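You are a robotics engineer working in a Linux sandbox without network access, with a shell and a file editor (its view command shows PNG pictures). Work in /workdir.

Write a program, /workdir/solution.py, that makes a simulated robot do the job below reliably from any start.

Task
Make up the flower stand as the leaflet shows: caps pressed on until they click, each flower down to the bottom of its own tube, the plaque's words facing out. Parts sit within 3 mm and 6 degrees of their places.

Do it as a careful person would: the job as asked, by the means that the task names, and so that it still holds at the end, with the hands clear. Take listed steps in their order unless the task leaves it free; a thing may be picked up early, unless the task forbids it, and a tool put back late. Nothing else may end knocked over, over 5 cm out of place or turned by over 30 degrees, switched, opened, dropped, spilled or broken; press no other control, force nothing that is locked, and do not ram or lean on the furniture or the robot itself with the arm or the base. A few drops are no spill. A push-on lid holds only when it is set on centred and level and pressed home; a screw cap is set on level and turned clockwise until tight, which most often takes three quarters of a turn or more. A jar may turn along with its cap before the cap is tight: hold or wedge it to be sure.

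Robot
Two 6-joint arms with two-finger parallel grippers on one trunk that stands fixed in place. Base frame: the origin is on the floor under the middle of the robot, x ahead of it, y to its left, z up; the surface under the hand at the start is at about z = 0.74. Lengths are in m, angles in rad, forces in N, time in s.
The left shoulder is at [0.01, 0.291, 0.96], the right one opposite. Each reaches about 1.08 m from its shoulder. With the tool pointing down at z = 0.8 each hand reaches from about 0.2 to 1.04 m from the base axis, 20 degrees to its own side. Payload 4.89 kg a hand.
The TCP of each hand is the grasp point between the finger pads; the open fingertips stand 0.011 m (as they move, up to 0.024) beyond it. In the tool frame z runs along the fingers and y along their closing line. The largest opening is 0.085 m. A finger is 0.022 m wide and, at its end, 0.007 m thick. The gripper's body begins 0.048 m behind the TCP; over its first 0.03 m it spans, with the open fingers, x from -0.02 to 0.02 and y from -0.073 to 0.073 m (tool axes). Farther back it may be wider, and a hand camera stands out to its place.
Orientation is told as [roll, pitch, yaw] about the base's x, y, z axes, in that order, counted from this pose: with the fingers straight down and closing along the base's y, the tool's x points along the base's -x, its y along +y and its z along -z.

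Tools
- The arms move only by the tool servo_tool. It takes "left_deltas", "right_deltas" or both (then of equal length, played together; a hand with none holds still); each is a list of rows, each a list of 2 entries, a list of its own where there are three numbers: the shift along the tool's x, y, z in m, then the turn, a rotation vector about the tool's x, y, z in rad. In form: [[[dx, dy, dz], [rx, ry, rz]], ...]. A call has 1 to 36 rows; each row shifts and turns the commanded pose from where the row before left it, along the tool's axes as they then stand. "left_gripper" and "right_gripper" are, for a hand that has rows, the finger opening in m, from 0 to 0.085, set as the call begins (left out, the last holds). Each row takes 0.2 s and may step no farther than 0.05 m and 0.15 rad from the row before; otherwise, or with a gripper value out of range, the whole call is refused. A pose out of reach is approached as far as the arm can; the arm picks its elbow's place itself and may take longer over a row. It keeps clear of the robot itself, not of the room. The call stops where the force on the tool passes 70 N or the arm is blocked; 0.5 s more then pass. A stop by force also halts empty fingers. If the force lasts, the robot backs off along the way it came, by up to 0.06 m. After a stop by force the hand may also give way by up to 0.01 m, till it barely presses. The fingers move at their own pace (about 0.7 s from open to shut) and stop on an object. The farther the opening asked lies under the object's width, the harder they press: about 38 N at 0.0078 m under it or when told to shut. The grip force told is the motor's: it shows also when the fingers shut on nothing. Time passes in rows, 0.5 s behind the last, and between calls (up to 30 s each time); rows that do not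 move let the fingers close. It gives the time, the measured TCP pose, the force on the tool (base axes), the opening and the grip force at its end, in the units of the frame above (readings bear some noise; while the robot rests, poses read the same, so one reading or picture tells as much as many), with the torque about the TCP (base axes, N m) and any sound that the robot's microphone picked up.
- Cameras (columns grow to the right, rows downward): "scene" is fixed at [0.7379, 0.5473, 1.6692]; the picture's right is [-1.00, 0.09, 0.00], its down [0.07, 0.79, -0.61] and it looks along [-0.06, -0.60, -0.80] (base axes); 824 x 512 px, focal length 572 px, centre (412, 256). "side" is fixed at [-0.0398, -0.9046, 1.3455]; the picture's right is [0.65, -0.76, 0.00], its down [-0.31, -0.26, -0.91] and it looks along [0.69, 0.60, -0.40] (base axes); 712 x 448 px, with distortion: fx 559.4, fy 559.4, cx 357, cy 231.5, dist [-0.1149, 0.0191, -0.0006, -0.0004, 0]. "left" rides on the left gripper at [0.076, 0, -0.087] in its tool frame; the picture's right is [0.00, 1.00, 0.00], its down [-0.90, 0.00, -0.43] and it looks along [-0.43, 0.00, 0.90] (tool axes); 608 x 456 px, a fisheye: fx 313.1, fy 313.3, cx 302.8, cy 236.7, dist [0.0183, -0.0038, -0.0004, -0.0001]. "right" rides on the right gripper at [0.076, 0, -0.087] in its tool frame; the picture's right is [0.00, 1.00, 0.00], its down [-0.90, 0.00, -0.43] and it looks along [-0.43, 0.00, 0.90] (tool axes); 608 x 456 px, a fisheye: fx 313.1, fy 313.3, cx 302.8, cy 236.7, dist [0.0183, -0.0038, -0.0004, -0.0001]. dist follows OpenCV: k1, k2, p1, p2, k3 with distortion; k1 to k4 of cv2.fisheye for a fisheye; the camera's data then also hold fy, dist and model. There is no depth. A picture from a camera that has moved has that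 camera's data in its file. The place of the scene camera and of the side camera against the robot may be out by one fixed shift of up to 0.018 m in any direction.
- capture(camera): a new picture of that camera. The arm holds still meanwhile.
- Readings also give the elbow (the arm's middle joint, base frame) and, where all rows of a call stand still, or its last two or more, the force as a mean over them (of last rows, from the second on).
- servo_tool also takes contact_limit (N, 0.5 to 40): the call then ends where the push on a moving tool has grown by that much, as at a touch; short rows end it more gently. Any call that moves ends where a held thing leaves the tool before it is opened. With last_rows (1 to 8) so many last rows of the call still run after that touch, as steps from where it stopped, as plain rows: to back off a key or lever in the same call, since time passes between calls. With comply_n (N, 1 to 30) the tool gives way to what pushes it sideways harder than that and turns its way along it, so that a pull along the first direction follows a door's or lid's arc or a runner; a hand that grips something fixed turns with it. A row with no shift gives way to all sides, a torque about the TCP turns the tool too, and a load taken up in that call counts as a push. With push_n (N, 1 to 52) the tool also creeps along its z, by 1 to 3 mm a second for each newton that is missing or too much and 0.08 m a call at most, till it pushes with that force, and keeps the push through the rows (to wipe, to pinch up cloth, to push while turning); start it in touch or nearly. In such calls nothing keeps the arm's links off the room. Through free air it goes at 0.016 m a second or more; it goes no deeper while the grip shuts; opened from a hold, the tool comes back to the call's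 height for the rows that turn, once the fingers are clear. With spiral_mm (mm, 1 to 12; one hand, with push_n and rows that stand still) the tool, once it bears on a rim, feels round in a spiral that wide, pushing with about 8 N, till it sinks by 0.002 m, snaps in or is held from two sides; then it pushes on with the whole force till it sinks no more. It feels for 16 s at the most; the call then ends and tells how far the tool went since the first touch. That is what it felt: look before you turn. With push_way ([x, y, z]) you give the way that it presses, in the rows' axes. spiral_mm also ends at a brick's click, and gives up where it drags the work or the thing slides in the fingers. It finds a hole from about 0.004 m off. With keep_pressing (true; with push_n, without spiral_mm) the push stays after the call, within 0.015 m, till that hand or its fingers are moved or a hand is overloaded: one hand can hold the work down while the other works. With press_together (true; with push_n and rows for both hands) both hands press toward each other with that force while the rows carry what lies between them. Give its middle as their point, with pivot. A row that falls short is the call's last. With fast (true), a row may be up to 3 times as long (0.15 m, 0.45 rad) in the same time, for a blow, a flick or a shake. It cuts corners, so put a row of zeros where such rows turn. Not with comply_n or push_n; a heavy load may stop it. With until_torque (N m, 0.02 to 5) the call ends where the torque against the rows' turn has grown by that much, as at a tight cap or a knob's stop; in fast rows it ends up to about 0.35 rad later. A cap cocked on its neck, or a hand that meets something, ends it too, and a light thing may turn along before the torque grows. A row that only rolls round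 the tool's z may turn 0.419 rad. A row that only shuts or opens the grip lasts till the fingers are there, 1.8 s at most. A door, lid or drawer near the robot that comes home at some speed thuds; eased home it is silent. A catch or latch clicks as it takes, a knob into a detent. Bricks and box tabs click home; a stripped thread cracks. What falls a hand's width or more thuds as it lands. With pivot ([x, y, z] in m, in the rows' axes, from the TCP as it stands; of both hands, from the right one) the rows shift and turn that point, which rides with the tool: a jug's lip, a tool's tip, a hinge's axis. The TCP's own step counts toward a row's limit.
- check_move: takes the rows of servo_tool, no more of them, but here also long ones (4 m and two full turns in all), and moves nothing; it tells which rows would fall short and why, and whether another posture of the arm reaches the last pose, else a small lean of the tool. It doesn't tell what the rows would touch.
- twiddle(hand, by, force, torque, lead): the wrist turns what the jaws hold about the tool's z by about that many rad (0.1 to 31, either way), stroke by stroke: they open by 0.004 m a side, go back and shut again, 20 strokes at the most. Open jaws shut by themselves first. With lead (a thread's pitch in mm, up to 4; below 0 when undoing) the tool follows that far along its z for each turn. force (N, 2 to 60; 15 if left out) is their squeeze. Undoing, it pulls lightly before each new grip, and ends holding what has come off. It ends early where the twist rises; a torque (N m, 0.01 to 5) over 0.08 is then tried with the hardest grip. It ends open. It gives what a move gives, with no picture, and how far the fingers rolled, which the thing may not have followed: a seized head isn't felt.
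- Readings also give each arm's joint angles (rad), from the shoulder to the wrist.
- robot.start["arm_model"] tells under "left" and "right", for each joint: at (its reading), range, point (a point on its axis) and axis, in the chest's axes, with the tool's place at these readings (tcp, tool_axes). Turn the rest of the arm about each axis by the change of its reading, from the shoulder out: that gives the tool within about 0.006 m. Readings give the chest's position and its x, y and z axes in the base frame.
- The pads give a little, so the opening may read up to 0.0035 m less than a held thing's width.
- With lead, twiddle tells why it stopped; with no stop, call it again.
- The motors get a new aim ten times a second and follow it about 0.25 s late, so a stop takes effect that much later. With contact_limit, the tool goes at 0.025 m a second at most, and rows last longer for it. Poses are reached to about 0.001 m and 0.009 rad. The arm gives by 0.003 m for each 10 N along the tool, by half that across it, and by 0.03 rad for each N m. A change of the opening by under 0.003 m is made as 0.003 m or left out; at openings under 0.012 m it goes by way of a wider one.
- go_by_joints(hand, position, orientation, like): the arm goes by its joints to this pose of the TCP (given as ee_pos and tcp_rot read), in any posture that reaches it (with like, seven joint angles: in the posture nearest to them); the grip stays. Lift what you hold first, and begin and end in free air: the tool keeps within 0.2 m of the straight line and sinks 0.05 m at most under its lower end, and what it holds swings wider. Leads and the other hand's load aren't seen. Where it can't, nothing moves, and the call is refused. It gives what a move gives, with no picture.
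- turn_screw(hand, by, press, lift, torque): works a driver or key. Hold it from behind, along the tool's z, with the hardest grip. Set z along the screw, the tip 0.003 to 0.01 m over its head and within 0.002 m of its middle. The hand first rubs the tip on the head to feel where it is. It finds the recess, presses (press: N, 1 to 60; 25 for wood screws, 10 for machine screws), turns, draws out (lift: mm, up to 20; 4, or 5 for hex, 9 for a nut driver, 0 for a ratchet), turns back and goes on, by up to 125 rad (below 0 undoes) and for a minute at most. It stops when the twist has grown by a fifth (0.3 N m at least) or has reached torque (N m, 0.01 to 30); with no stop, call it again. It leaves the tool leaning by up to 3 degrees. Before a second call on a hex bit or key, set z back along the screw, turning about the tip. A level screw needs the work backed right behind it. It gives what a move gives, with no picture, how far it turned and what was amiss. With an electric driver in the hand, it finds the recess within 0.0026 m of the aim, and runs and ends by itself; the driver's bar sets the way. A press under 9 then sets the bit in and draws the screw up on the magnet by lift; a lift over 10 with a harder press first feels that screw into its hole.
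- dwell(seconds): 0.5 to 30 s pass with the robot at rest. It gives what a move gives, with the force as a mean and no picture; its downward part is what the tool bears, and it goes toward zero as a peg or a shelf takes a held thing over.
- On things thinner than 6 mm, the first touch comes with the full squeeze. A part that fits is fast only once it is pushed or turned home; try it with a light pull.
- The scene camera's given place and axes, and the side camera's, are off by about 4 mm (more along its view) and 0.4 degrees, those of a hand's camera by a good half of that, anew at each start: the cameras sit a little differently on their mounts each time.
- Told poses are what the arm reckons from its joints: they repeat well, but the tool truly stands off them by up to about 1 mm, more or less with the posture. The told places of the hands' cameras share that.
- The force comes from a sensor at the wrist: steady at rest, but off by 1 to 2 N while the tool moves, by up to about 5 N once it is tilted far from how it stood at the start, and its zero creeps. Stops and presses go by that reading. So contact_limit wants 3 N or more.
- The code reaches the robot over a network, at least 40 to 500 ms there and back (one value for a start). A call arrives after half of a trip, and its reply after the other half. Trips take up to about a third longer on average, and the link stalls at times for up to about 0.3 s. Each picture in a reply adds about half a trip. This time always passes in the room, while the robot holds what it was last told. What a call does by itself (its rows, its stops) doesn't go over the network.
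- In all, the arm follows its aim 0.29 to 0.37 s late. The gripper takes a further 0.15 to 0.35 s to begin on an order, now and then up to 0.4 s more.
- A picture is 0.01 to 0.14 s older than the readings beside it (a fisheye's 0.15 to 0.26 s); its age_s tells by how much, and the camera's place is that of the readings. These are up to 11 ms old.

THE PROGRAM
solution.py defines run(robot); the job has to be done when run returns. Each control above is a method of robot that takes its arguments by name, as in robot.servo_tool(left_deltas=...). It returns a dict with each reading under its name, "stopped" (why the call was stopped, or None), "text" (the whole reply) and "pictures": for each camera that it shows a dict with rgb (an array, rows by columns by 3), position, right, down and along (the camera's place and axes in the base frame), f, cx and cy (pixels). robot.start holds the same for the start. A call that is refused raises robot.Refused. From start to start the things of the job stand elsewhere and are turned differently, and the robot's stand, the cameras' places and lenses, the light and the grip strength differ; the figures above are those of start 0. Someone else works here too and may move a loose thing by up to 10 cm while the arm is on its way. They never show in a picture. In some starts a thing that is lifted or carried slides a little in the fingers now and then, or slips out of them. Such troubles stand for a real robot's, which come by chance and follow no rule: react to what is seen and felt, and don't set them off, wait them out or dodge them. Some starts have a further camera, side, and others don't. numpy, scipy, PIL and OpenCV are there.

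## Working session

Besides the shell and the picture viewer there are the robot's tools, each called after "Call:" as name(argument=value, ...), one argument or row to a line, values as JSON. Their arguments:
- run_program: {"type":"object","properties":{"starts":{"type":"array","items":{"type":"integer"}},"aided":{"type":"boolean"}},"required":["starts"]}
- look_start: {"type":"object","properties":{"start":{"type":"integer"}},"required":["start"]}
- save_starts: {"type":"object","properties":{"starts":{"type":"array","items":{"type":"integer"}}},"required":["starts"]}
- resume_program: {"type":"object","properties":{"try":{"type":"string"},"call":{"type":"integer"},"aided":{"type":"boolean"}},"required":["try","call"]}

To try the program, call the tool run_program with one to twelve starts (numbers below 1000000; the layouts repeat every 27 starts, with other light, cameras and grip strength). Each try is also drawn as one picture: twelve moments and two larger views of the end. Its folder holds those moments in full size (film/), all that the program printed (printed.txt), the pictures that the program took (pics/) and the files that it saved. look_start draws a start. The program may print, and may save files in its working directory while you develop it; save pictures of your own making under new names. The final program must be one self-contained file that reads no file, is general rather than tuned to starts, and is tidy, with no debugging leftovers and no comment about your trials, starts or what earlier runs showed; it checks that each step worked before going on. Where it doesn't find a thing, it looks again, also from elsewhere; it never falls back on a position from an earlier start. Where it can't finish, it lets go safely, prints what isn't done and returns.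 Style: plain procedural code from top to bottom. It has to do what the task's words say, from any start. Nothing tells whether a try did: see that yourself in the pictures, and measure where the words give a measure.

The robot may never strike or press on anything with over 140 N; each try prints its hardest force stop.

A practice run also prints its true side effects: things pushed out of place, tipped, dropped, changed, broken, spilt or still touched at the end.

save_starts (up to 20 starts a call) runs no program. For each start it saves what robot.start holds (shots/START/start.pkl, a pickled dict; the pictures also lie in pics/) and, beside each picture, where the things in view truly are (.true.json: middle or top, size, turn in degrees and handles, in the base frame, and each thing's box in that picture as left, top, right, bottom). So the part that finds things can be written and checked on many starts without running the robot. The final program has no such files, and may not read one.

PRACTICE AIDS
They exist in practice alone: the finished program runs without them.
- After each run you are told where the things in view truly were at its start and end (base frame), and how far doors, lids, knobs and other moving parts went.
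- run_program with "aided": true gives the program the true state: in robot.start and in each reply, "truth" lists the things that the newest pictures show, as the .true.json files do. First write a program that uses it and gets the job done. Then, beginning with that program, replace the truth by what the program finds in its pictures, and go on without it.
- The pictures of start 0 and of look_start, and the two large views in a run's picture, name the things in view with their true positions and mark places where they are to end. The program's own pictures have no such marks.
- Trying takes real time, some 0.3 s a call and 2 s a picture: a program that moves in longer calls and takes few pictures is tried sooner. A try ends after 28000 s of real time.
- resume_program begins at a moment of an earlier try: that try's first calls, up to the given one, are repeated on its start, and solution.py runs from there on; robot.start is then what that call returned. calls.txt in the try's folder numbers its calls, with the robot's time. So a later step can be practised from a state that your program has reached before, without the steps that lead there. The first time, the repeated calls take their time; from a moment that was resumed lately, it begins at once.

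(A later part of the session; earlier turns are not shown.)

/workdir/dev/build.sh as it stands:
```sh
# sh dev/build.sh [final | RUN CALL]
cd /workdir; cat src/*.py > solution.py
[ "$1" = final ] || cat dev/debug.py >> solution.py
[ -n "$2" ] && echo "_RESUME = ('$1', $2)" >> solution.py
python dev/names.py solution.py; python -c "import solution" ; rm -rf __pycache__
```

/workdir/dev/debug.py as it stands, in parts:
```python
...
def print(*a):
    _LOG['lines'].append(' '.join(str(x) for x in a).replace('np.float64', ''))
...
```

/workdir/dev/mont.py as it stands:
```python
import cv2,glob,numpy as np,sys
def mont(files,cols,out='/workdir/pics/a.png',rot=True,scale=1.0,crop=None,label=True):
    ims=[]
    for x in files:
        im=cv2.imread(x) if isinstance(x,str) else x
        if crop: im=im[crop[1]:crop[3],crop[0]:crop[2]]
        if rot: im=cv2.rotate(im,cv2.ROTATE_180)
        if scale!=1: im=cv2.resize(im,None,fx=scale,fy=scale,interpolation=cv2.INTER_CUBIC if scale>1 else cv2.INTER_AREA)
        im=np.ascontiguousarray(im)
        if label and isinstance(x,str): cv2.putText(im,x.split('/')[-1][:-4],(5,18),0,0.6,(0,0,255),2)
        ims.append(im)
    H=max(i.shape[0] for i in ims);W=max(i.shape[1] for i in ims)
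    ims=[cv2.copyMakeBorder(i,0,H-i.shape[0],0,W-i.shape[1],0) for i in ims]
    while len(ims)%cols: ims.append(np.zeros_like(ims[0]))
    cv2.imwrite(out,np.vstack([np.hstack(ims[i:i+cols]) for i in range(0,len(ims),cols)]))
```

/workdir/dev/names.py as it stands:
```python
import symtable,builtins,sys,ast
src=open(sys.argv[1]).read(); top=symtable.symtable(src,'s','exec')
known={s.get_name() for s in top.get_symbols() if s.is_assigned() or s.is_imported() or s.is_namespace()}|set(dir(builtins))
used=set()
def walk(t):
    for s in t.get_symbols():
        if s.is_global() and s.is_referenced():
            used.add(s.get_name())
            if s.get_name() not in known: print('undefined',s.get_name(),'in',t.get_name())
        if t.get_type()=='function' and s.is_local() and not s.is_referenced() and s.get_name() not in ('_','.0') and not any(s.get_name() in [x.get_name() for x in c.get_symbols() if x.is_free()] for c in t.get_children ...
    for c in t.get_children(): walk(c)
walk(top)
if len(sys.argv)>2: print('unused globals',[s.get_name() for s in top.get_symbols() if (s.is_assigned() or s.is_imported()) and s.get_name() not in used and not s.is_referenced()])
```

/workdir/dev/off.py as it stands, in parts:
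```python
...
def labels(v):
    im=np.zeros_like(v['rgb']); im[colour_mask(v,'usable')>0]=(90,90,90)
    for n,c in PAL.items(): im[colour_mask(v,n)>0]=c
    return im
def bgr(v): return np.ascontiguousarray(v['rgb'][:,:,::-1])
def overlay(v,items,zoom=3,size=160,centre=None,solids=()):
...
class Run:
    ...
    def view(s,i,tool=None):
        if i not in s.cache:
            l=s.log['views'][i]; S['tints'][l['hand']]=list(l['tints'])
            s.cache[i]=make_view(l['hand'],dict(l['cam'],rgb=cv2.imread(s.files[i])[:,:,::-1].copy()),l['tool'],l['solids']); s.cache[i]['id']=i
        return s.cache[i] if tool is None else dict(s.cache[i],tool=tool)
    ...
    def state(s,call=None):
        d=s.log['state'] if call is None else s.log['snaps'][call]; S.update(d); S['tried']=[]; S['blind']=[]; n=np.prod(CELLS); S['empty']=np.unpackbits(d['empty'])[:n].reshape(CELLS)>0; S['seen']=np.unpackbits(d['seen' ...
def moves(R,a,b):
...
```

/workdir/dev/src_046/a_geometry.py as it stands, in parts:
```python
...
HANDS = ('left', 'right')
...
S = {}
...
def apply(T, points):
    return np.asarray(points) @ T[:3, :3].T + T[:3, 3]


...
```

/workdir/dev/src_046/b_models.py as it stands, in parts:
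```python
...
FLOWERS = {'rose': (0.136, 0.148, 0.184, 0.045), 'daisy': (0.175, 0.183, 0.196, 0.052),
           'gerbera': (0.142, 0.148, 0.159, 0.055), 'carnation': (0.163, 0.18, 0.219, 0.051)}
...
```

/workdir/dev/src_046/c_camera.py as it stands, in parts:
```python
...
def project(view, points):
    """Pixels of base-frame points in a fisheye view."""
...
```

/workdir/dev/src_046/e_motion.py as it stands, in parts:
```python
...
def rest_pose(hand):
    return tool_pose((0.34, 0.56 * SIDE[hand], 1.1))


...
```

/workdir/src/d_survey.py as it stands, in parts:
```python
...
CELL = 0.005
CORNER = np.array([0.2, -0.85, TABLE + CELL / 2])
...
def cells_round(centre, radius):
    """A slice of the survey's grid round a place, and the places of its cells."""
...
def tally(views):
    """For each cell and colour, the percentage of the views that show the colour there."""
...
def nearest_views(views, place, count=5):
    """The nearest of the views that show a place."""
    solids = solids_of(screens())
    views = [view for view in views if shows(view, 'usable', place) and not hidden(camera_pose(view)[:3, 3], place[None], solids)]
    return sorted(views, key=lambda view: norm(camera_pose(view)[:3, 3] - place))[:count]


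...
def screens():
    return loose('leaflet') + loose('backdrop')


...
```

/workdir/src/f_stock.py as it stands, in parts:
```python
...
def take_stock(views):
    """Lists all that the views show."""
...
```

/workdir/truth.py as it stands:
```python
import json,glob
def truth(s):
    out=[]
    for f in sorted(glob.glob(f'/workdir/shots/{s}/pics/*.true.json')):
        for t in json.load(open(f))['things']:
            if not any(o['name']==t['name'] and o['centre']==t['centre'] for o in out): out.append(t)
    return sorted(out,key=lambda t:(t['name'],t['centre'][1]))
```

```bash
cd /workdir; sed -n 371,700p src/h_handle.py
```

```text
        return fit(kind, tool @ in_hand, views, sigma, rough, (5, 3, 2, 1.5), standing())

    guess = tool @ held['in_hand']
    T, support = fitted(held['as_taken'])
    if kind == 'rail':
        spans, enough = (np.arange(-0.104, 0.11, 0.008), (0,), (0, -0.1, 0.1)), 0.72
    else:
        spans, enough = ((0, -0.006, 0.006), (0, 0.006, 0.012), (0, -0.1, 0.1, -0.2, 0.2)), 0.62
    slides = [shift(z=z + 0.015) @ turn(y=pivot) @ shift(x, 0, -0.015) for x, z, pivot in itertools.product(*spans)]
    for others, lead in (([np.eye(4)], 0.03), (slides, 0.08)):
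        other, more = max((fitted(D @ held['in_hand']) for D in others), key=lambda item: item[1])
        if more > support + lead:
            T, support = other, more
        if support > enough:
            break
    print('  measure', round(support, 2), (inv(guess) @ T)[:3, 3].round(4) * 1000, rotvec(inv(guess) @ T).round(4) * 1000)
    if support < 0.3:
        raise Trouble('the %s does not show in the fingers' % kind)
    held['in_hand'] = inv(tool) @ T


def measure(hand, slot):
    """Looks with both cameras at the held part over its place. Updates how it sits in the hand; gives its goal."""
    kind, mate = SLOTS[slot][0], mate_of(slot)
    if not still_held(hand):
        raise Trouble('the %s has left the fingers' % kind)
    part = [(part_pose(hand), SHAPES[kind]['boxes'])]
    views = views_on_base(part)
    if not views:
        raise Trouble('the base is not where it was')
    goal = seat(slot)
    if mate:
        guess = nearest_alike(mate['kind'], seat(mate['slot']), mate['T'])
        mate['T'], s = fit(mate['kind'], guess, views, freedom(mate['kind'], 0.001, 0.01), (), (4, 2.5, 1.5), standing(mate) + part)
        mouth = apply(mate['T'], (0, 0, SHAPES[mate['kind']]['boxes'][0, 1, 2]))
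        if kind == 'tube':
            mouth = apply(nearest_alike('rail', mate['T'], base_pose()), (SLOTS[slot][1][0], 0, 0))
        print('  mate', round(s, 2), ((mouth - goal[:3, 3]) * 1000).round(1).tolist()[:2])
        goal = placed(goal, np.r_[mouth[:2], goal[2, 3]])
    if kind != 'cap' or opening(hand) > 0.028:  # a squashed cap has not its own outline
        fit_in_hand(hand, views)
    return nearest_alike(kind, goal, part_pose(hand))


# ------------------------------------------------------------------ fitting a part into its place

def corner_first(hand, goal, across):
    """Starts the plaque into its slot: a corner dips in and slides to the slot's side and end; the rest follows."""
    in_hand = S['held'][hand]['in_hand']
    side = -np.sign(goal[:3, 1] @ (S['aim'][OTHER[hand]] - goal)[:3, 3])
    corner = np.array([-0.035, 0.0015 * side, -0.026])

    def pose(x, y, z, tip, lean):
        place = corner + np.array([x, side * y, z]) / 1000 + (0, across, HOLE_DEPTH)
        return goal @ shift(*place) @ turn(x=-side * lean) @ turn(y=-tip) @ shift(*-corner) @ inv(in_hand)

    settle(hand, pose(4, -1.4, 4, 0.09, 0.2), apply(in_hand, corner), 0.0004)
    feel(hand, -0.007 * UP, 3, 0.003)
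    z = np.clip(1000 * (apply(inv(goal) @ part_pose(hand), corner)[2] - corner[2] - HOLE_DEPTH) + 0.4, -1, 0)
    play({hand: [pose(4, y, z - 2, 0.09, 0.2) for y in (-1.4, -0.4, 0.6, 1.6, 2.6, 2.6)]
          + [pose(4, 2.6, z - 2 - 2.5 * share, 0.09, 0.2 - 0.2 * share) for share in np.r_[1:7, 6] / 6]
          + [pose(x, 0, z - 4.5, 0.09, 0) for x in (4, 2, 0, -1.8, -1.8)]
          + [pose(-1.8, 0, z - 4.5, tip, 0) for tip in (0.07, 0.05, 0.03, 0.015, 0, 0)] + [pose(0, 0, z - 5, 0, 0)]})


def lower(hand, goal, floor):
    """Lowers the held part until it bears or is at the height floor over its goal; tells whether it is in."""
    kind = S['held'][hand]['kind']
    well_in = 0.015 if kind in FLOWERS else 0.005 if kind == 'cap' else 0.008
    for step in range(3):
        touched = feel(hand, (goal[2, 3] + floor - part_pose(hand)[2, 3]) * UP, 7 if kind == 'plaque' or step else 4, 0.003)
        left = part_pose(hand)[2, 3] - goal[2, 3]
        print('  lower', touched, round(left * 1000, 1), reading(hand, 'force'), round(opening(hand) * 1000, 1))
        if not touched or S['clicked'] or left < (well_in if step or kind in ('cap', *FLOWERS) else 0.003):
            return True
        if kind in ('post', 'rail', 'tube') and well_in < left < 0.03 and step < 2:
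            play({hand: [S['aim'][hand]]}, push_n=6, spiral_mm=2, push_way=(-S['aim'][hand][2, :3]).tolist())
            print('  spiral', (S['reading']['stopped'] or '')[30:70])
        elif step or kind in FLOWERS:
            break
    return False


def hover(hand, T):
    """Takes the held part to a pose just over its place, minding a touch."""
    lifted = at_height(T, max(T[2, 3], S['aim'][hand][2, 3]))
    straight(hand, lifted, 0.01)
    if feel(hand, (T - lifted)[:3, 3], 5, 0.005):
        play({hand: [shift(z=0.004) @ S['aim'][hand]] * 2})


def bring(hand, slot):
    """Brings the held part over its place, and the other hand's camera to where it sees both."""
    kind, _, depth = SLOTS[slot]
    short, mouth = shortfall(kind, inv(S['held'][hand]['in_hand'])), seat(slot)[:3, 3] + leading_end(kind) + depth * UP
    for _ in range(3):
        put = plan_put(hand, slot)
        if put is None:
            raise Trouble('the %s cannot go in as it is held' % kind)
        print('  put', round(np.degrees(angle(put[:3, 2], -UP))), round(short * 1000))
        travel(hand, shift(z=depth + 0.022 - short) @ put)
        if watch(OTHER[hand], mouth, put[:3, 1], robot_solids(hand, S['aim'][hand])[:1] + standing(),
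                 [put, shift(z=depth / 2) @ put, put @ shift(z=-0.045)]):
            return
        S['blind'].append((hand, put))


def insert(hand, slot):
    """Brings the held part over its place and lowers it in."""
    held = S['held'][hand]
    kind, _, depth = SLOTS[slot]
    bring(hand, slot)
    goal = measure(hand, slot)
    hover(hand, shift(z=depth + 0.005) @ goal @ inv(held['in_hand']))
    ring = [(0.0008 * math.cos(a), 0.0008 * math.sin(a)) for a in np.arange(5) * 0.8 * np.pi]
    for k, (dx, dy) in enumerate([(0, 0), (0, 0)] + ring):
        goal = measure(hand, slot)
        above = shift(dx, dy, depth + 0.004) @ goal @ inv(held['in_hand'])
        S['begun'] = True
        if kind == 'plaque':
            corner_first(hand, goal, (0, -0.0012, 0.0012)[k % 3])
        else:
            spots = goal[:3, 3] + leading_end(kind) + {'tube': [0 * UP, 0.06 * UP], 'rail': np.outer(MORTISES, goal[:3, 0])}.get(kind, 0 * UP)
            settle(hand, above, apply(held['in_hand'] @ inv(goal), spots), 0.0006 if kind in ('rail', *FLOWERS) else 0.0003)
        if lower(hand, goal, shortfall(kind, inv(held['in_hand'])) if kind in FLOWERS else -0.003):
            if kind not in ('post', 'plaque') or abs(part_pose(hand)[2, 3] - goal[2, 3]) < 0.002:
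                return
            if measure(hand, slot)[2, 3] > part_pose(hand)[2, 3] - 0.008:  # else it has only slid in the fingers
                return
        play({hand: [shift(z=0.002) @ S['aim'][hand]] * 2})
        if feel(hand, max(0.001, above[2, 3] + 0.001 - S['aim'][hand][2, 3]) * UP, 6, 0.005):
            return  # it sticks in its hole, so it is pressed home rather than pulled out
    raise Trouble('the %s does not go in' % kind)


def press_on(kind, T):
    """Presses on top of a part with shut fingertips; on a cap harder each time, until it clicks."""
    forces = (25, 40, 52) if kind == 'cap' else (3,) if kind in FLOWERS else (12,)
    for x in (-0.121, 0.121) if kind == 'rail' else (0.0,):
        spot = apply(T, (x, 0, 0)) + (SHAPES[kind]['boxes'][:, 1, 2].max() + fingertip(0.0) + 0.015) * UP
        poses = np.array([placed(turn(z=k * np.pi / 2) @ base_pose() @ DOWNWARD, spot) for k in ((0, 2) if kind == 'rail' else range(4))])
        ways = {hand: clearest(hand, ranked(hand, poses, 0.1), [0.0], 0.03) for hand in HANDS}
        hand = min(HANDS, key=lambda hand: ways[hand][0] + 3 * norm(S['aim'][hand][:3, 3] - spot))
        above = ways[hand][1]
        if above is None:
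            return
        travel(hand, above)
        set_grip(hand, 0.0)
        settle(hand, above, np.zeros(3), 0.0008)
        for force in forces:
            if force > 40:
                play({hand: [S['aim'][hand]] * 10}, push_n=force)
                S['aim'][hand] = at_height(above, measured(hand)[2, 3])
            elif not feel(hand, (above[2, 3] - 0.045 - S['aim'][hand][2, 3]) * UP, force, 0.003):
                break
            print('  press', force, S['clicked'], round(1000 * (measured(hand)[2, 3] - above[2, 3]), 1))
            if S['clicked']:
                break
        straight(hand, above)


def find_at_seat(thing, slot):
    """Looks with both cameras for a part in its slot or a little over it. Gives its pose, or None."""
    kind, views = thing['kind'], views_on_base([])
    if not views:
        return None
    if kind in FLOWERS:
        offset = bloom_offset(kind, seat(slot), views)
        return None if offset is None else shift(z=offset * (offset > 0.008)) @ seat(slot)
    fits = [fit(kind, shift(z=z) @ seat(slot), views, freedom(kind, 0.002, 0.03), (), (4, 2, 1.5), standing(thing)) for z in (0, 0.006, 0.012)]
    T, support = max(fits, key=lambda item: item[1] + 0.1 * (item is fits[0]))
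    print('  seated', [round(s, 2) for _, s in fits], ((T - seat(slot))[:3, 3] * 1000).round(1), round(np.degrees(angle(T[:3, 2], UP)), 1))
    if support < (0.45 if kind == 'tube' else 0.58):
        return None
    return facing_front(T, views) if kind == 'plaque' else T


def lying_at(slot):
    """The loose parts of the slot's kind that are listed upright in it, or just over it."""
    kind, goal = SLOTS[slot][0], seat(slot)
    return [thing for thing in loose(kind) if norm((thing['T'] - goal)[:2, 3]) < 0.01 and abs(thing['T'][2, 2]) > 0.9
            and abs(thing['T'][2, 3] - goal[2, 3]) < 0.02]


def seated(slot, in_view):
    """Whether a part sits in its slot. One that stands proud, or a cap that has not clicked, is pressed home first."""
    kind = SLOTS[slot][0]
    thing = in_slot(slot) or next(iter(lying_at(slot)), None) or account_for(kind, seat(slot))
    fast = S['clicked'] or kind != 'cap'
    for k in range(4):
        gather_obstacles()
        top = apply(thing['T'], SHAPES[kind]['boxes'][-1].mean(0))
        for hand in HANDS if k or not in_view else ():
            watch(hand, top, (turn(z=0.8 * SIDE[hand] + 0.4 * k) @ base_pose())[:3, 1], standing(thing))
        T = find_at_seat(thing, slot)
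        if T is not None:
            thing['T'] = T
            distance, tilt = apart(T, nearest_alike(kind, seat(slot), T))
            gather_obstacles()
            if distance < 0.0028 and T[2, 3] < seat(slot)[2, 3] + 0.0022 and tilt < 0.09 and fast:
                thing['slot'] = slot
                break
            press_on(kind, T)
            fast = True
    S['begun'] = False
    return thing['slot'] == slot


def fill(slot):
    """Fits a part into a slot, fetching it unless a hand holds it already."""
    kind = SLOTS[slot][0]
    S['clicked'] = False
    if not holder() and lying_at(slot) and seated(slot, False):
        return
    hand = holder() or fetch(slot)
    insert(hand, slot)
    if kind == 'cap' and not S['clicked']:
        feel(hand, -0.016 * UP, 25, 0.002)
        print('  press', S['clicked'], reading(hand, 'force'))
    if kind in FLOWERS and (bloom_offset(kind, part_pose(hand), [look(OTHER[hand])]) or 0.0) > 0.015:
        raise Trouble('the %s has slid in the fingers' % kind)
    let_go(hand)
    if not seated(slot, True):
        raise Trouble('the %s does not sit in its place' % kind)


# ------------------------------------------------------------------ the job

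def back_off(hand):
    """Lifts a hand clear of whatever it was at. A part that sticks, or a cap that has clicked, is left where it is."""
    held = S['held'][hand]
    if held and still_held(hand) and not S['clicked']:
        if room_gap(hand, S['aim'][hand]) > 0.01:
            return
        play({hand: [shift(z=0.002) @ measured(hand)] * 2})
        if not feel(hand, (0.11 if held['kind'] in ('tube', *FLOWERS) else 0.04) * UP, 8, 0.005):
            return
    if held:
        S['held'][hand] = None
        set_grip(hand, min(WIDE, max(held['width'], opening(hand)) + 0.012))
    if S['things'] and (held or room_gap(hand, S['aim'][hand]) < 0.01):
        play({hand: [measured(hand) @ shift(z=-0.003)] * 2})
        feel(hand, -0.04 * S['aim'][hand][:3, 2], 10, 0.005)


def recover(slot, attempt):
    """Gets ready for another attempt: with the part kept in hand if that is likely to help, else from a new look at the table."""
    for hand in HANDS:
        back_off(hand)
    kind, hand = SLOTS[slot][0], holder()
    if hand and attempt % 3 and S['held'][hand]['kind'] == kind and (not S['begun'] or kind in ('tube', 'plaque')):
        park(hand)
        find_base_again(OTHER[hand])
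    elif hand:
        S['begun'] = False
        put_down(hand)
        survey()
    elif not (S['begun'] and seated(slot, False)):
        survey()


def work_on(slot):
    """Tries until the slot is filled; tells whether it is."""
    S['tried'], S['blind'] = [], []
    for attempt in range(7):
        try:
            if attempt or not loose('base'):
                recover(slot, attempt)
            if slot in (0, 2) and attempt < 4 and not holder():
                set_out()
            if not in_slot(slot):
                fill(slot)
            if SLOTS[slot][0] == 'tube' and SLOTS[slot + 1][0] == 'cap':
                seated(mate_of(slot)['slot'], False)  # the tubes may have drawn the rail up
            S['clicked'] = False
            return True
        except Trouble as trouble:
            print('TROUBLE', trouble)
    return False


def clear_hands():
    """Lays down what is still held and takes both hands to their resting places."""
    for hand in sorted(HANDS, key=lambda hand: not S['held'][hand]):
        try:
            if S['held'][hand]:
                back_off(hand)
            if S['held'][hand]:
                put_down(hand)
        except Trouble:
            drop_gently(hand)
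        try:
            park(hand)
        except Trouble as trouble:
            print('Not done: parking, as', trouble)


def drop_gently(hand):
    """Lowers what a hand holds until it bears on something, and lets go there."""
    try:
        feel(hand, (TABLE - measured(hand)[2, 3]) * UP, 3, 0.005)
        if S['held'][hand]:
            let_go(hand)
    except Trouble as trouble:
        print('Not done: letting go, as', trouble)


def prepare(robot):
    S.update(robot=robot, reading=robot.start, things=[], calibrated=False, begun=False, clicked=False, held=dict.fromkeys(HANDS),
             tints={hand: [] for hand in HANDS}, offsets={hand: [] for hand in HANDS}, mount={hand: np.eye(4) for hand in HANDS})
    S['aim'] = {hand: measured(hand) for hand in HANDS}


def run(robot):
    prepare(robot)
    for slot, (kind, _, _) in enumerate(SLOTS):
        if not work_on(slot):
            if kind not in FLOWERS:
                break
            clear_hands()
    if S['things']:
        clear_hands()
    left = [kind for slot, (kind, _, _) in enumerate(SLOTS) if not in_slot(slot)]
    print('Not done: ' + ', '.join(left) if left else 'The flower stand is made up.')
```

```bash
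cd /workdir; sh dev/build.sh; cat dev/exp23.py; grep -v "  base \[" runs/048_start65/log.txt | sed 's/  */ /g' | cut -c1-160 | head -40; ls runs/048_start65 runs/048_start65/pics | head -80; sed -n 30,60p runs/048_start65/calls.txt | cut -c1-220
```

```text
def _carnation():
    for kind in ('daisy', 'rose'):
        th = loose(kind)[0]
        if th['T'][0, 3] > 0.88:
            try: put_down(pick_up(th, plan_move(th, None), None))
            except Trouble as t:
                _print('TROUBLE', t)
                for h in HANDS: back_off(h)
                survey()
    for k in range(5):
        try:
            if not loose('carnation'):
                _print('not found'); survey(); continue
            th = loose('carnation')[0]
            p = plan_move(th, None)
            _print('tip', th['T'][:3, 3].round(3), 'head', apply(th['T'], 0.2 * UP).round(3), p and round(p['cost'], 2))
            if p:
                put_down(pick_up(th, p, None))
                _print('laid down')
                break
            n = len(_LOG['lines'])
            if not draw_out(th):
                _print('no plan', _LOG['lines'][-1])
                break
            _print(' '.join(' '.join(l.split()) for l in _LOG['lines'][n:] if l.startswith(('  head', '  grip', '  drawn', 'TROU'))))
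        except Trouble as t:
            _print('TROUBLE', t)
            for h in HANDS: back_off(h)
            if holder(): break
            survey()
    clear_hands()


def _drop():
    dice = np.random.default_rng(int(np.asarray(S['robot'].start['pictures']['left']['rgb']).sum()))
    hand = pick_up(*best_plan('plaque', 2), 2)
    share = dice.choice([0, 0, 0.3, 0.6, 1.0])
    T = S['aim'][hand]
    if share:
        T = raised(hand, T, dice.uniform(0.88, 0.94))
        straight(hand, T)
        T = shift(*share * (seat(2) - T)[:2, 3], 0) @ T
    straight(hand, shift(*dice.normal(0, 0.004, 2), 0) @ T @ turn(*dice.normal(0, 0.12, 3)))
    S['held'][hand] = None
    set_grip(hand, 0.02)
    play({hand: [S['aim'][hand]] * 5})
    print('DROPPED', share, _LOG['calls'], measured(hand)[:3, 3].round(3))
    _print(_LOG['lines'][-1])
    _LOG['snaps'][_LOG['calls']] = _snap()


def _run(robot):
    prepare(robot)
    S['tried'], S['blind'] = [], []
    survey()
    if not loose('carnation') or not plan_move(loose('carnation')[0], None):
        return _carnation()
    _drop()
    survey()
    _print([t['T'][:3, 3].round(3) for t in loose('plaque')], len(loose('block')))
0 base found 0.93
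1 base found 0.98
2 missing ['daisy', 'carnation']
3 base found 1.0
4 missing ['daisy', 'carnation']
5 CRASH Traceback (most recent call last):
 File "solution.py", line 2219, in run
 _run(_Counted(robot))
 ~~~~^^^^^^^^^^^^^^^^^
 File "solution.py", line 2282, in _run
 survey()
 ~~~~~~^^
 File "solution.py", line 1243, in survey
 take_stock(views + views_from_elsewhere(views))
 ~~~~~~~~~~~~~~~~~~~~^^^^^^^
 File "solution.py", line 1226, in views_from_elsewhere
 move(hand, path)
 ~~~~^^^^^^^^^^^^
 File "solution.py", line 829, in move
 play({hand: path + [goal]})
 ~~~~^^^^^^^^^^^^^^^^^^^^^^^
 File "solution.py", line 821, in play
 raise Trouble(stopped.split(';')[0])
<run_path>.Trouble: stopped in row 11 (right hand): the force on the tool passed its limit at 70 N (the readings are from after the stop)

runs/048_start65:
calls.txt
film
film.png
log.pkl
log.txt
pics
printed.txt
solution.py

runs/048_start65/pics:
000_left.json
000_left.png
000_right.json
000_right.png
000_scene.json
000_scene.png
000_side.json
000_side.png
002_left.json
002_left.png
003_right.json
003_right.png
006_left.json
006_left.png
007_right.json
007_right.png
009_left.json
009_left.png
010_right.json
010_right.png
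013_left.json
013_left.png
014_right.json
014_right.png
016_left.json
016_left.png
017_right.json
017_right.png
019_left.json
019_left.png
020_right.json
020_right.png
028_left.json
028_left.png
031_left.json
031_left.png
035_left.json
035_left.png
042_right.json
042_right.png
045_right.json
045_right.png
049_right.json
049_right.png
054_right.json
054_right.png
30 51.4 s check_move
31 59.1 s servo_tool
32 59.3 s check_move
33 67.1 s servo_tool
34 67.2 s capture
35 67.5 s check_move
36 70.8 s servo_tool
37 70.9 s capture
38 71.2 s check_move
39 74.5 s servo_tool
40 74.6 s capture
41 87.8 s check_move
42 92.9 s servo_tool
43 93.0 s capture
44 93.7 s check_move
45 96.4 s servo_tool
```

```bash
cd /workdir; cat > /tmp/t.py <<'E'
exec(open('/workdir/dev/off.py').read())
R=Run('048_start65')
moves(R,4,5)
print(R.log['moves'][-1]['r']['text'][:900])
R.state()
for t in S['things']: print(t['kind'],t['T'][:3,3].round(3))
n=len(R.log['views']); print(n)
ims=[bgr(R.view(i)) for i in (5,7,n-1)]
ims.append(cv2.resize(cv2.imread(R.run+'/pics/000_scene.png'),(608,456))[::-1,::-1])
mont(ims,2)
E
python /tmp/t.py; cat runs/048_start65/printed.txt | tail -30; ls runs/048_start65/film
```

```text
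42 L5 r 22 [ 991.3 -131.3  886.4] miss [ 0.7 -1.  -0.8] [3. 1. 5.] F [-2.3, -0.1, 0.8] w85.0  
45 L5 r 12 [1010.3 -206.1  871.8] miss [ 0.1 -0.2 16.5] [-16.  15.  -9.] F [-1.9, 0.4, -0.3] w85.0  stopped in row 11 (right hand): the force on the tool passed its limit at 70 N (the readings are from after the stop); the commanded pose is now the m
time: 96.4
left_ee_pos: [0.3391, 0.5605, 1.1009]
left_tcp_rot: [0.0, 0.003, 0.005]
left_force: [0.0, -0.3, -0.6]
left_moment: [0.03, 0.0, 0.0]
left_gripper_width: 0.0852
left_gripper_force: 0.1
left_joint angles: [-0.906, -0.513, 0.0, 2.051, 1.536, 1.574, -0.902]
left_elbow: [-0.063, 0.2521, 1.3301]
right_ee_pos: [1.0103, -0.2061, 0.8718]
right_tcp_rot: [-0.711, -0.422, 2.237]
right_force: [-1.9, 0.4, -0.3]
right_moment: [0.04, -0.25, -0.23]
right_gripper_width: 0.0852
right_gripper_force: 0.0
right_joint angles: [-0.089, 1.196, 0.0, 0.663, 2.22, 0.831, -2.026]
right_elbow: [0.455, -0.4479, 1.115]
right joints allow a turn about the tool's z of: [5.061, -1.047]
chest position: [-0.0002, 0.0, 0.96]
chest axes: [[1.0, -0.0001, 0.0003], [0.0001, 1.0, -0.0001], [-0.0003, 0.0001, 1.0]]
stops so far: 1, the hardest at 70 N
stopped in row 11 (right hand): the force on the tool passed its limit 
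leaflet [1.04 0.1  0.88]
backdrop [0.96 0.1  0.75]
base [0.74 0.01 0.76]
rail [0.63 0.02 0.75]
post [0.47 0.1  0.78]
post [0.87 0.   0.78]
block [ 0.76 -0.22  0.77]
plaque [ 0.76 -0.22  0.77]
tube [0.91 0.23 0.81]
tube [0.91 0.29 0.81]
tube [0.91 0.41 0.81]
tube [0.91 0.35 0.81]
cap [0.71 0.24 0.75]
cap [0.75 0.55 0.75]
cap [0.73 0.47 0.75]
cap [0.69 0.41 0.75]
rose [ 1.08 -0.44  0.74]
gerbera [ 0.67 -0.35  0.74]
19
placed 0 cpu 36 MB 321 | CRASH Traceback (most recent call last):
  File "solution.py", line 2219, in run
    _run(_Counted(robot))
    ~~~~^^^^^^^^^^^^^^^^^
  File "solution.py", line 2282, in _run
    survey()
    ~~~~~~^^

00_0s.png
01_5s.png
02_11s.png
03_16s.png
04_35s.png
05_44s.png
06_59s.png
07_67s.png
08_75s.png
09_88s.png
10_93s.png
11_96s.png
```

View /workdir/runs/048_start65/film.png

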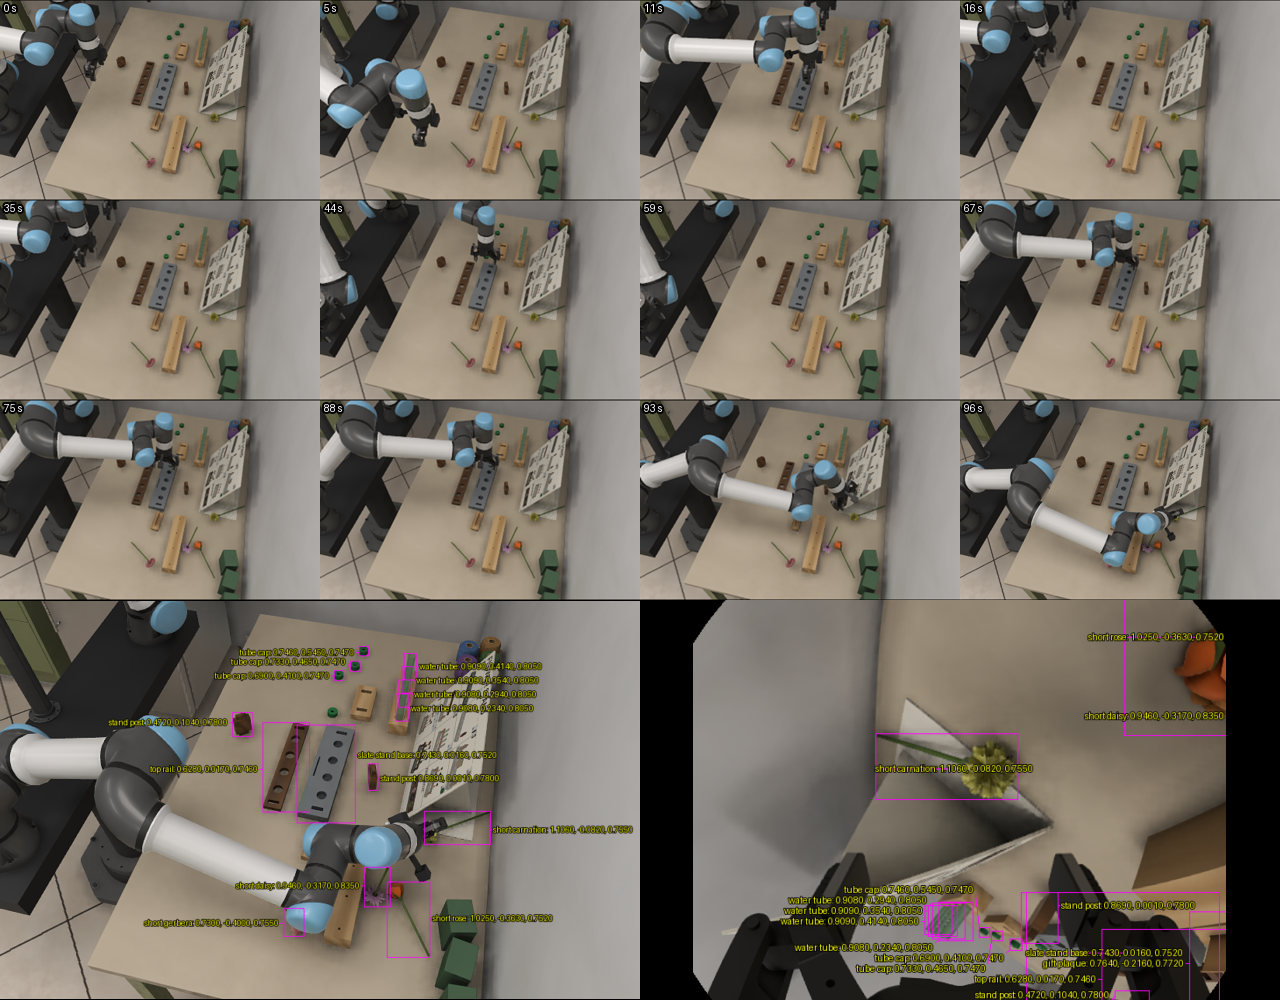

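```bash
cd /workdir; cat > /tmp/t.py <<'E'
exec(open('/workdir/dev/off.py').read())
R=Run('048_start65')
R.state()
V=[R.view(i) for i in range(18)]
S['things']=[]; S['tried']=S['blind']=[]; S['held']=dict.fromkeys(HANDS); S['aim']={h:rest_pose(h) for h in HANDS}; S['reading']=R.log['moves'][0]['r']
take_stock(V); S['dbg']=[]; take_stock(V)
for d in S['dbg']:
    if d[0] in FLOWERS: print(d[:4], d[4][:3,3].round(3), d[4][:3,2].round(2))
T=[d[4] for d in S['dbg'] if d[0]=='daisy'][0]
near=nearest_views(V,apply(T,(0,0,0.09)))
mont([overlay(v,[('daisy',T)],2,240,apply(T,(0,0,0.09))) for v in near],3)
for c in FLOWERS:
    v=ndimage.uniform_filter(S['votes'][c],3,np.float32); print(c,v.max(),np.array(np.unravel_index(v.argmax(),v.shape))*CELL+CORNER)
E
python /tmp/t.py
```

```text
  base found 1.0
  missing ['daisy']
  base found 1.0
  missing ['daisy', 'carnation']
('rose', True, 1.28, np.float64(0.9)) [ 1.08 -0.44  0.74] [-0.58  0.81  0.11]
('daisy', True, 0.45, np.float64(0.45)) [ 1.08 -0.01  0.95] [-0.59 -0.08 -0.8 ]
('daisy', True, 0.45, np.float64(0.11)) [0.83 0.04 0.69] [ 0.76 -0.32  0.57]
('gerbera', True, 1.34, np.float64(0.98)) [ 0.67 -0.35  0.74] [ 0.78 -0.6   0.18]
('carnation', True, 0.91, np.float64(0.17)) [ 1.1  -0.1   0.55] [-0.22 -0.18  0.96]
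('carnation', True, 0.9, np.float64(0.12)) [ 1.1  -0.1   0.56] [-0.28 -0.12  0.95]
rose 79.81481 [ 0.99 -0.31  0.76]
daisy 49.814816 [ 0.98 -0.02  0.79]
gerbera 69.59259 [ 0.79 -0.43  0.77]
carnation 75.92593 [ 1.02 -0.14  0.78]
```

View /workdir/pics/a.png

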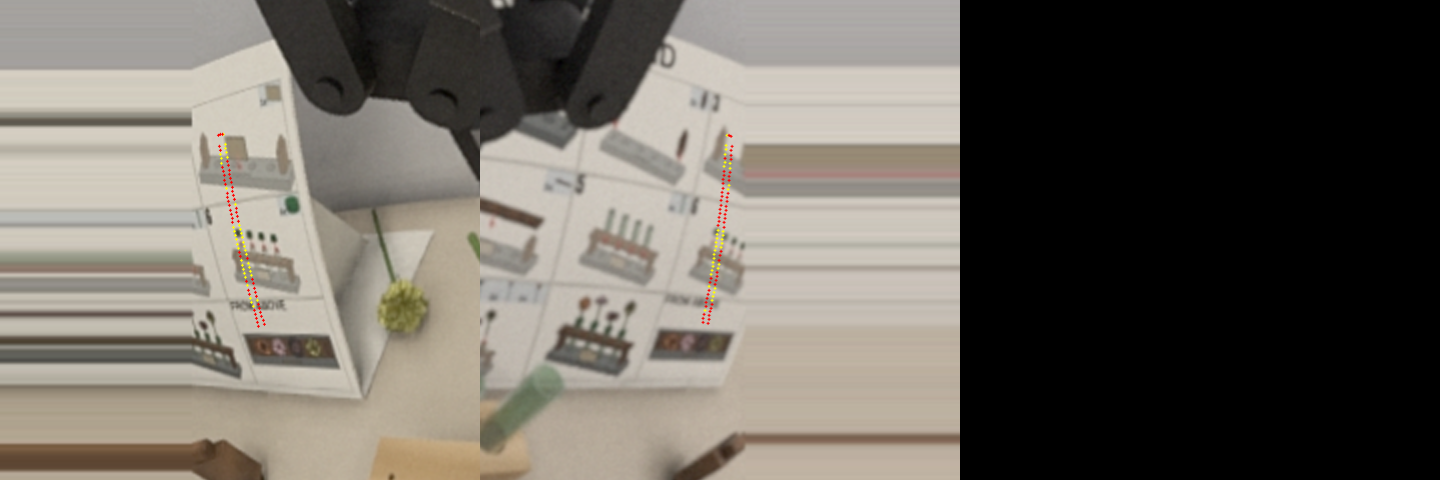

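```bash
cd /workdir; cat > /tmp/t.py <<'E'
exec(open('/workdir/dev/off.py').read())
R=Run('048_start65')
R.state()
V=[R.view(i) for i in range(18)]
S['things']=screens(); tally(V)
cut,cells=cells_round(np.array([0.946,-0.317]),0.06)
v=ndimage.uniform_filter(S['votes']['daisy'],3,np.float32)[cut]; print(v.max(), cells[np.unravel_index(v.argmax(),v.shape)], S['votes']['daisy'][cut].max(), S['seen'][cut].max())
P=np.array([0.946,-0.317,0.80])
near=nearest_views(V,P,6)
ims=[]
for w in near:
    c=project(w,P)
    ims+=[cv2.resize(cv2.getRectSubPix(im,(200,200),tuple(map(float,c))),None,fx=1.6,fy=1.6) for im in (bgr(w),labels(w))]
mont(ims,4)
E
python /tmp/t.py
```

```text
34.77778 [ 0.94 -0.31  0.75] 67 7
```

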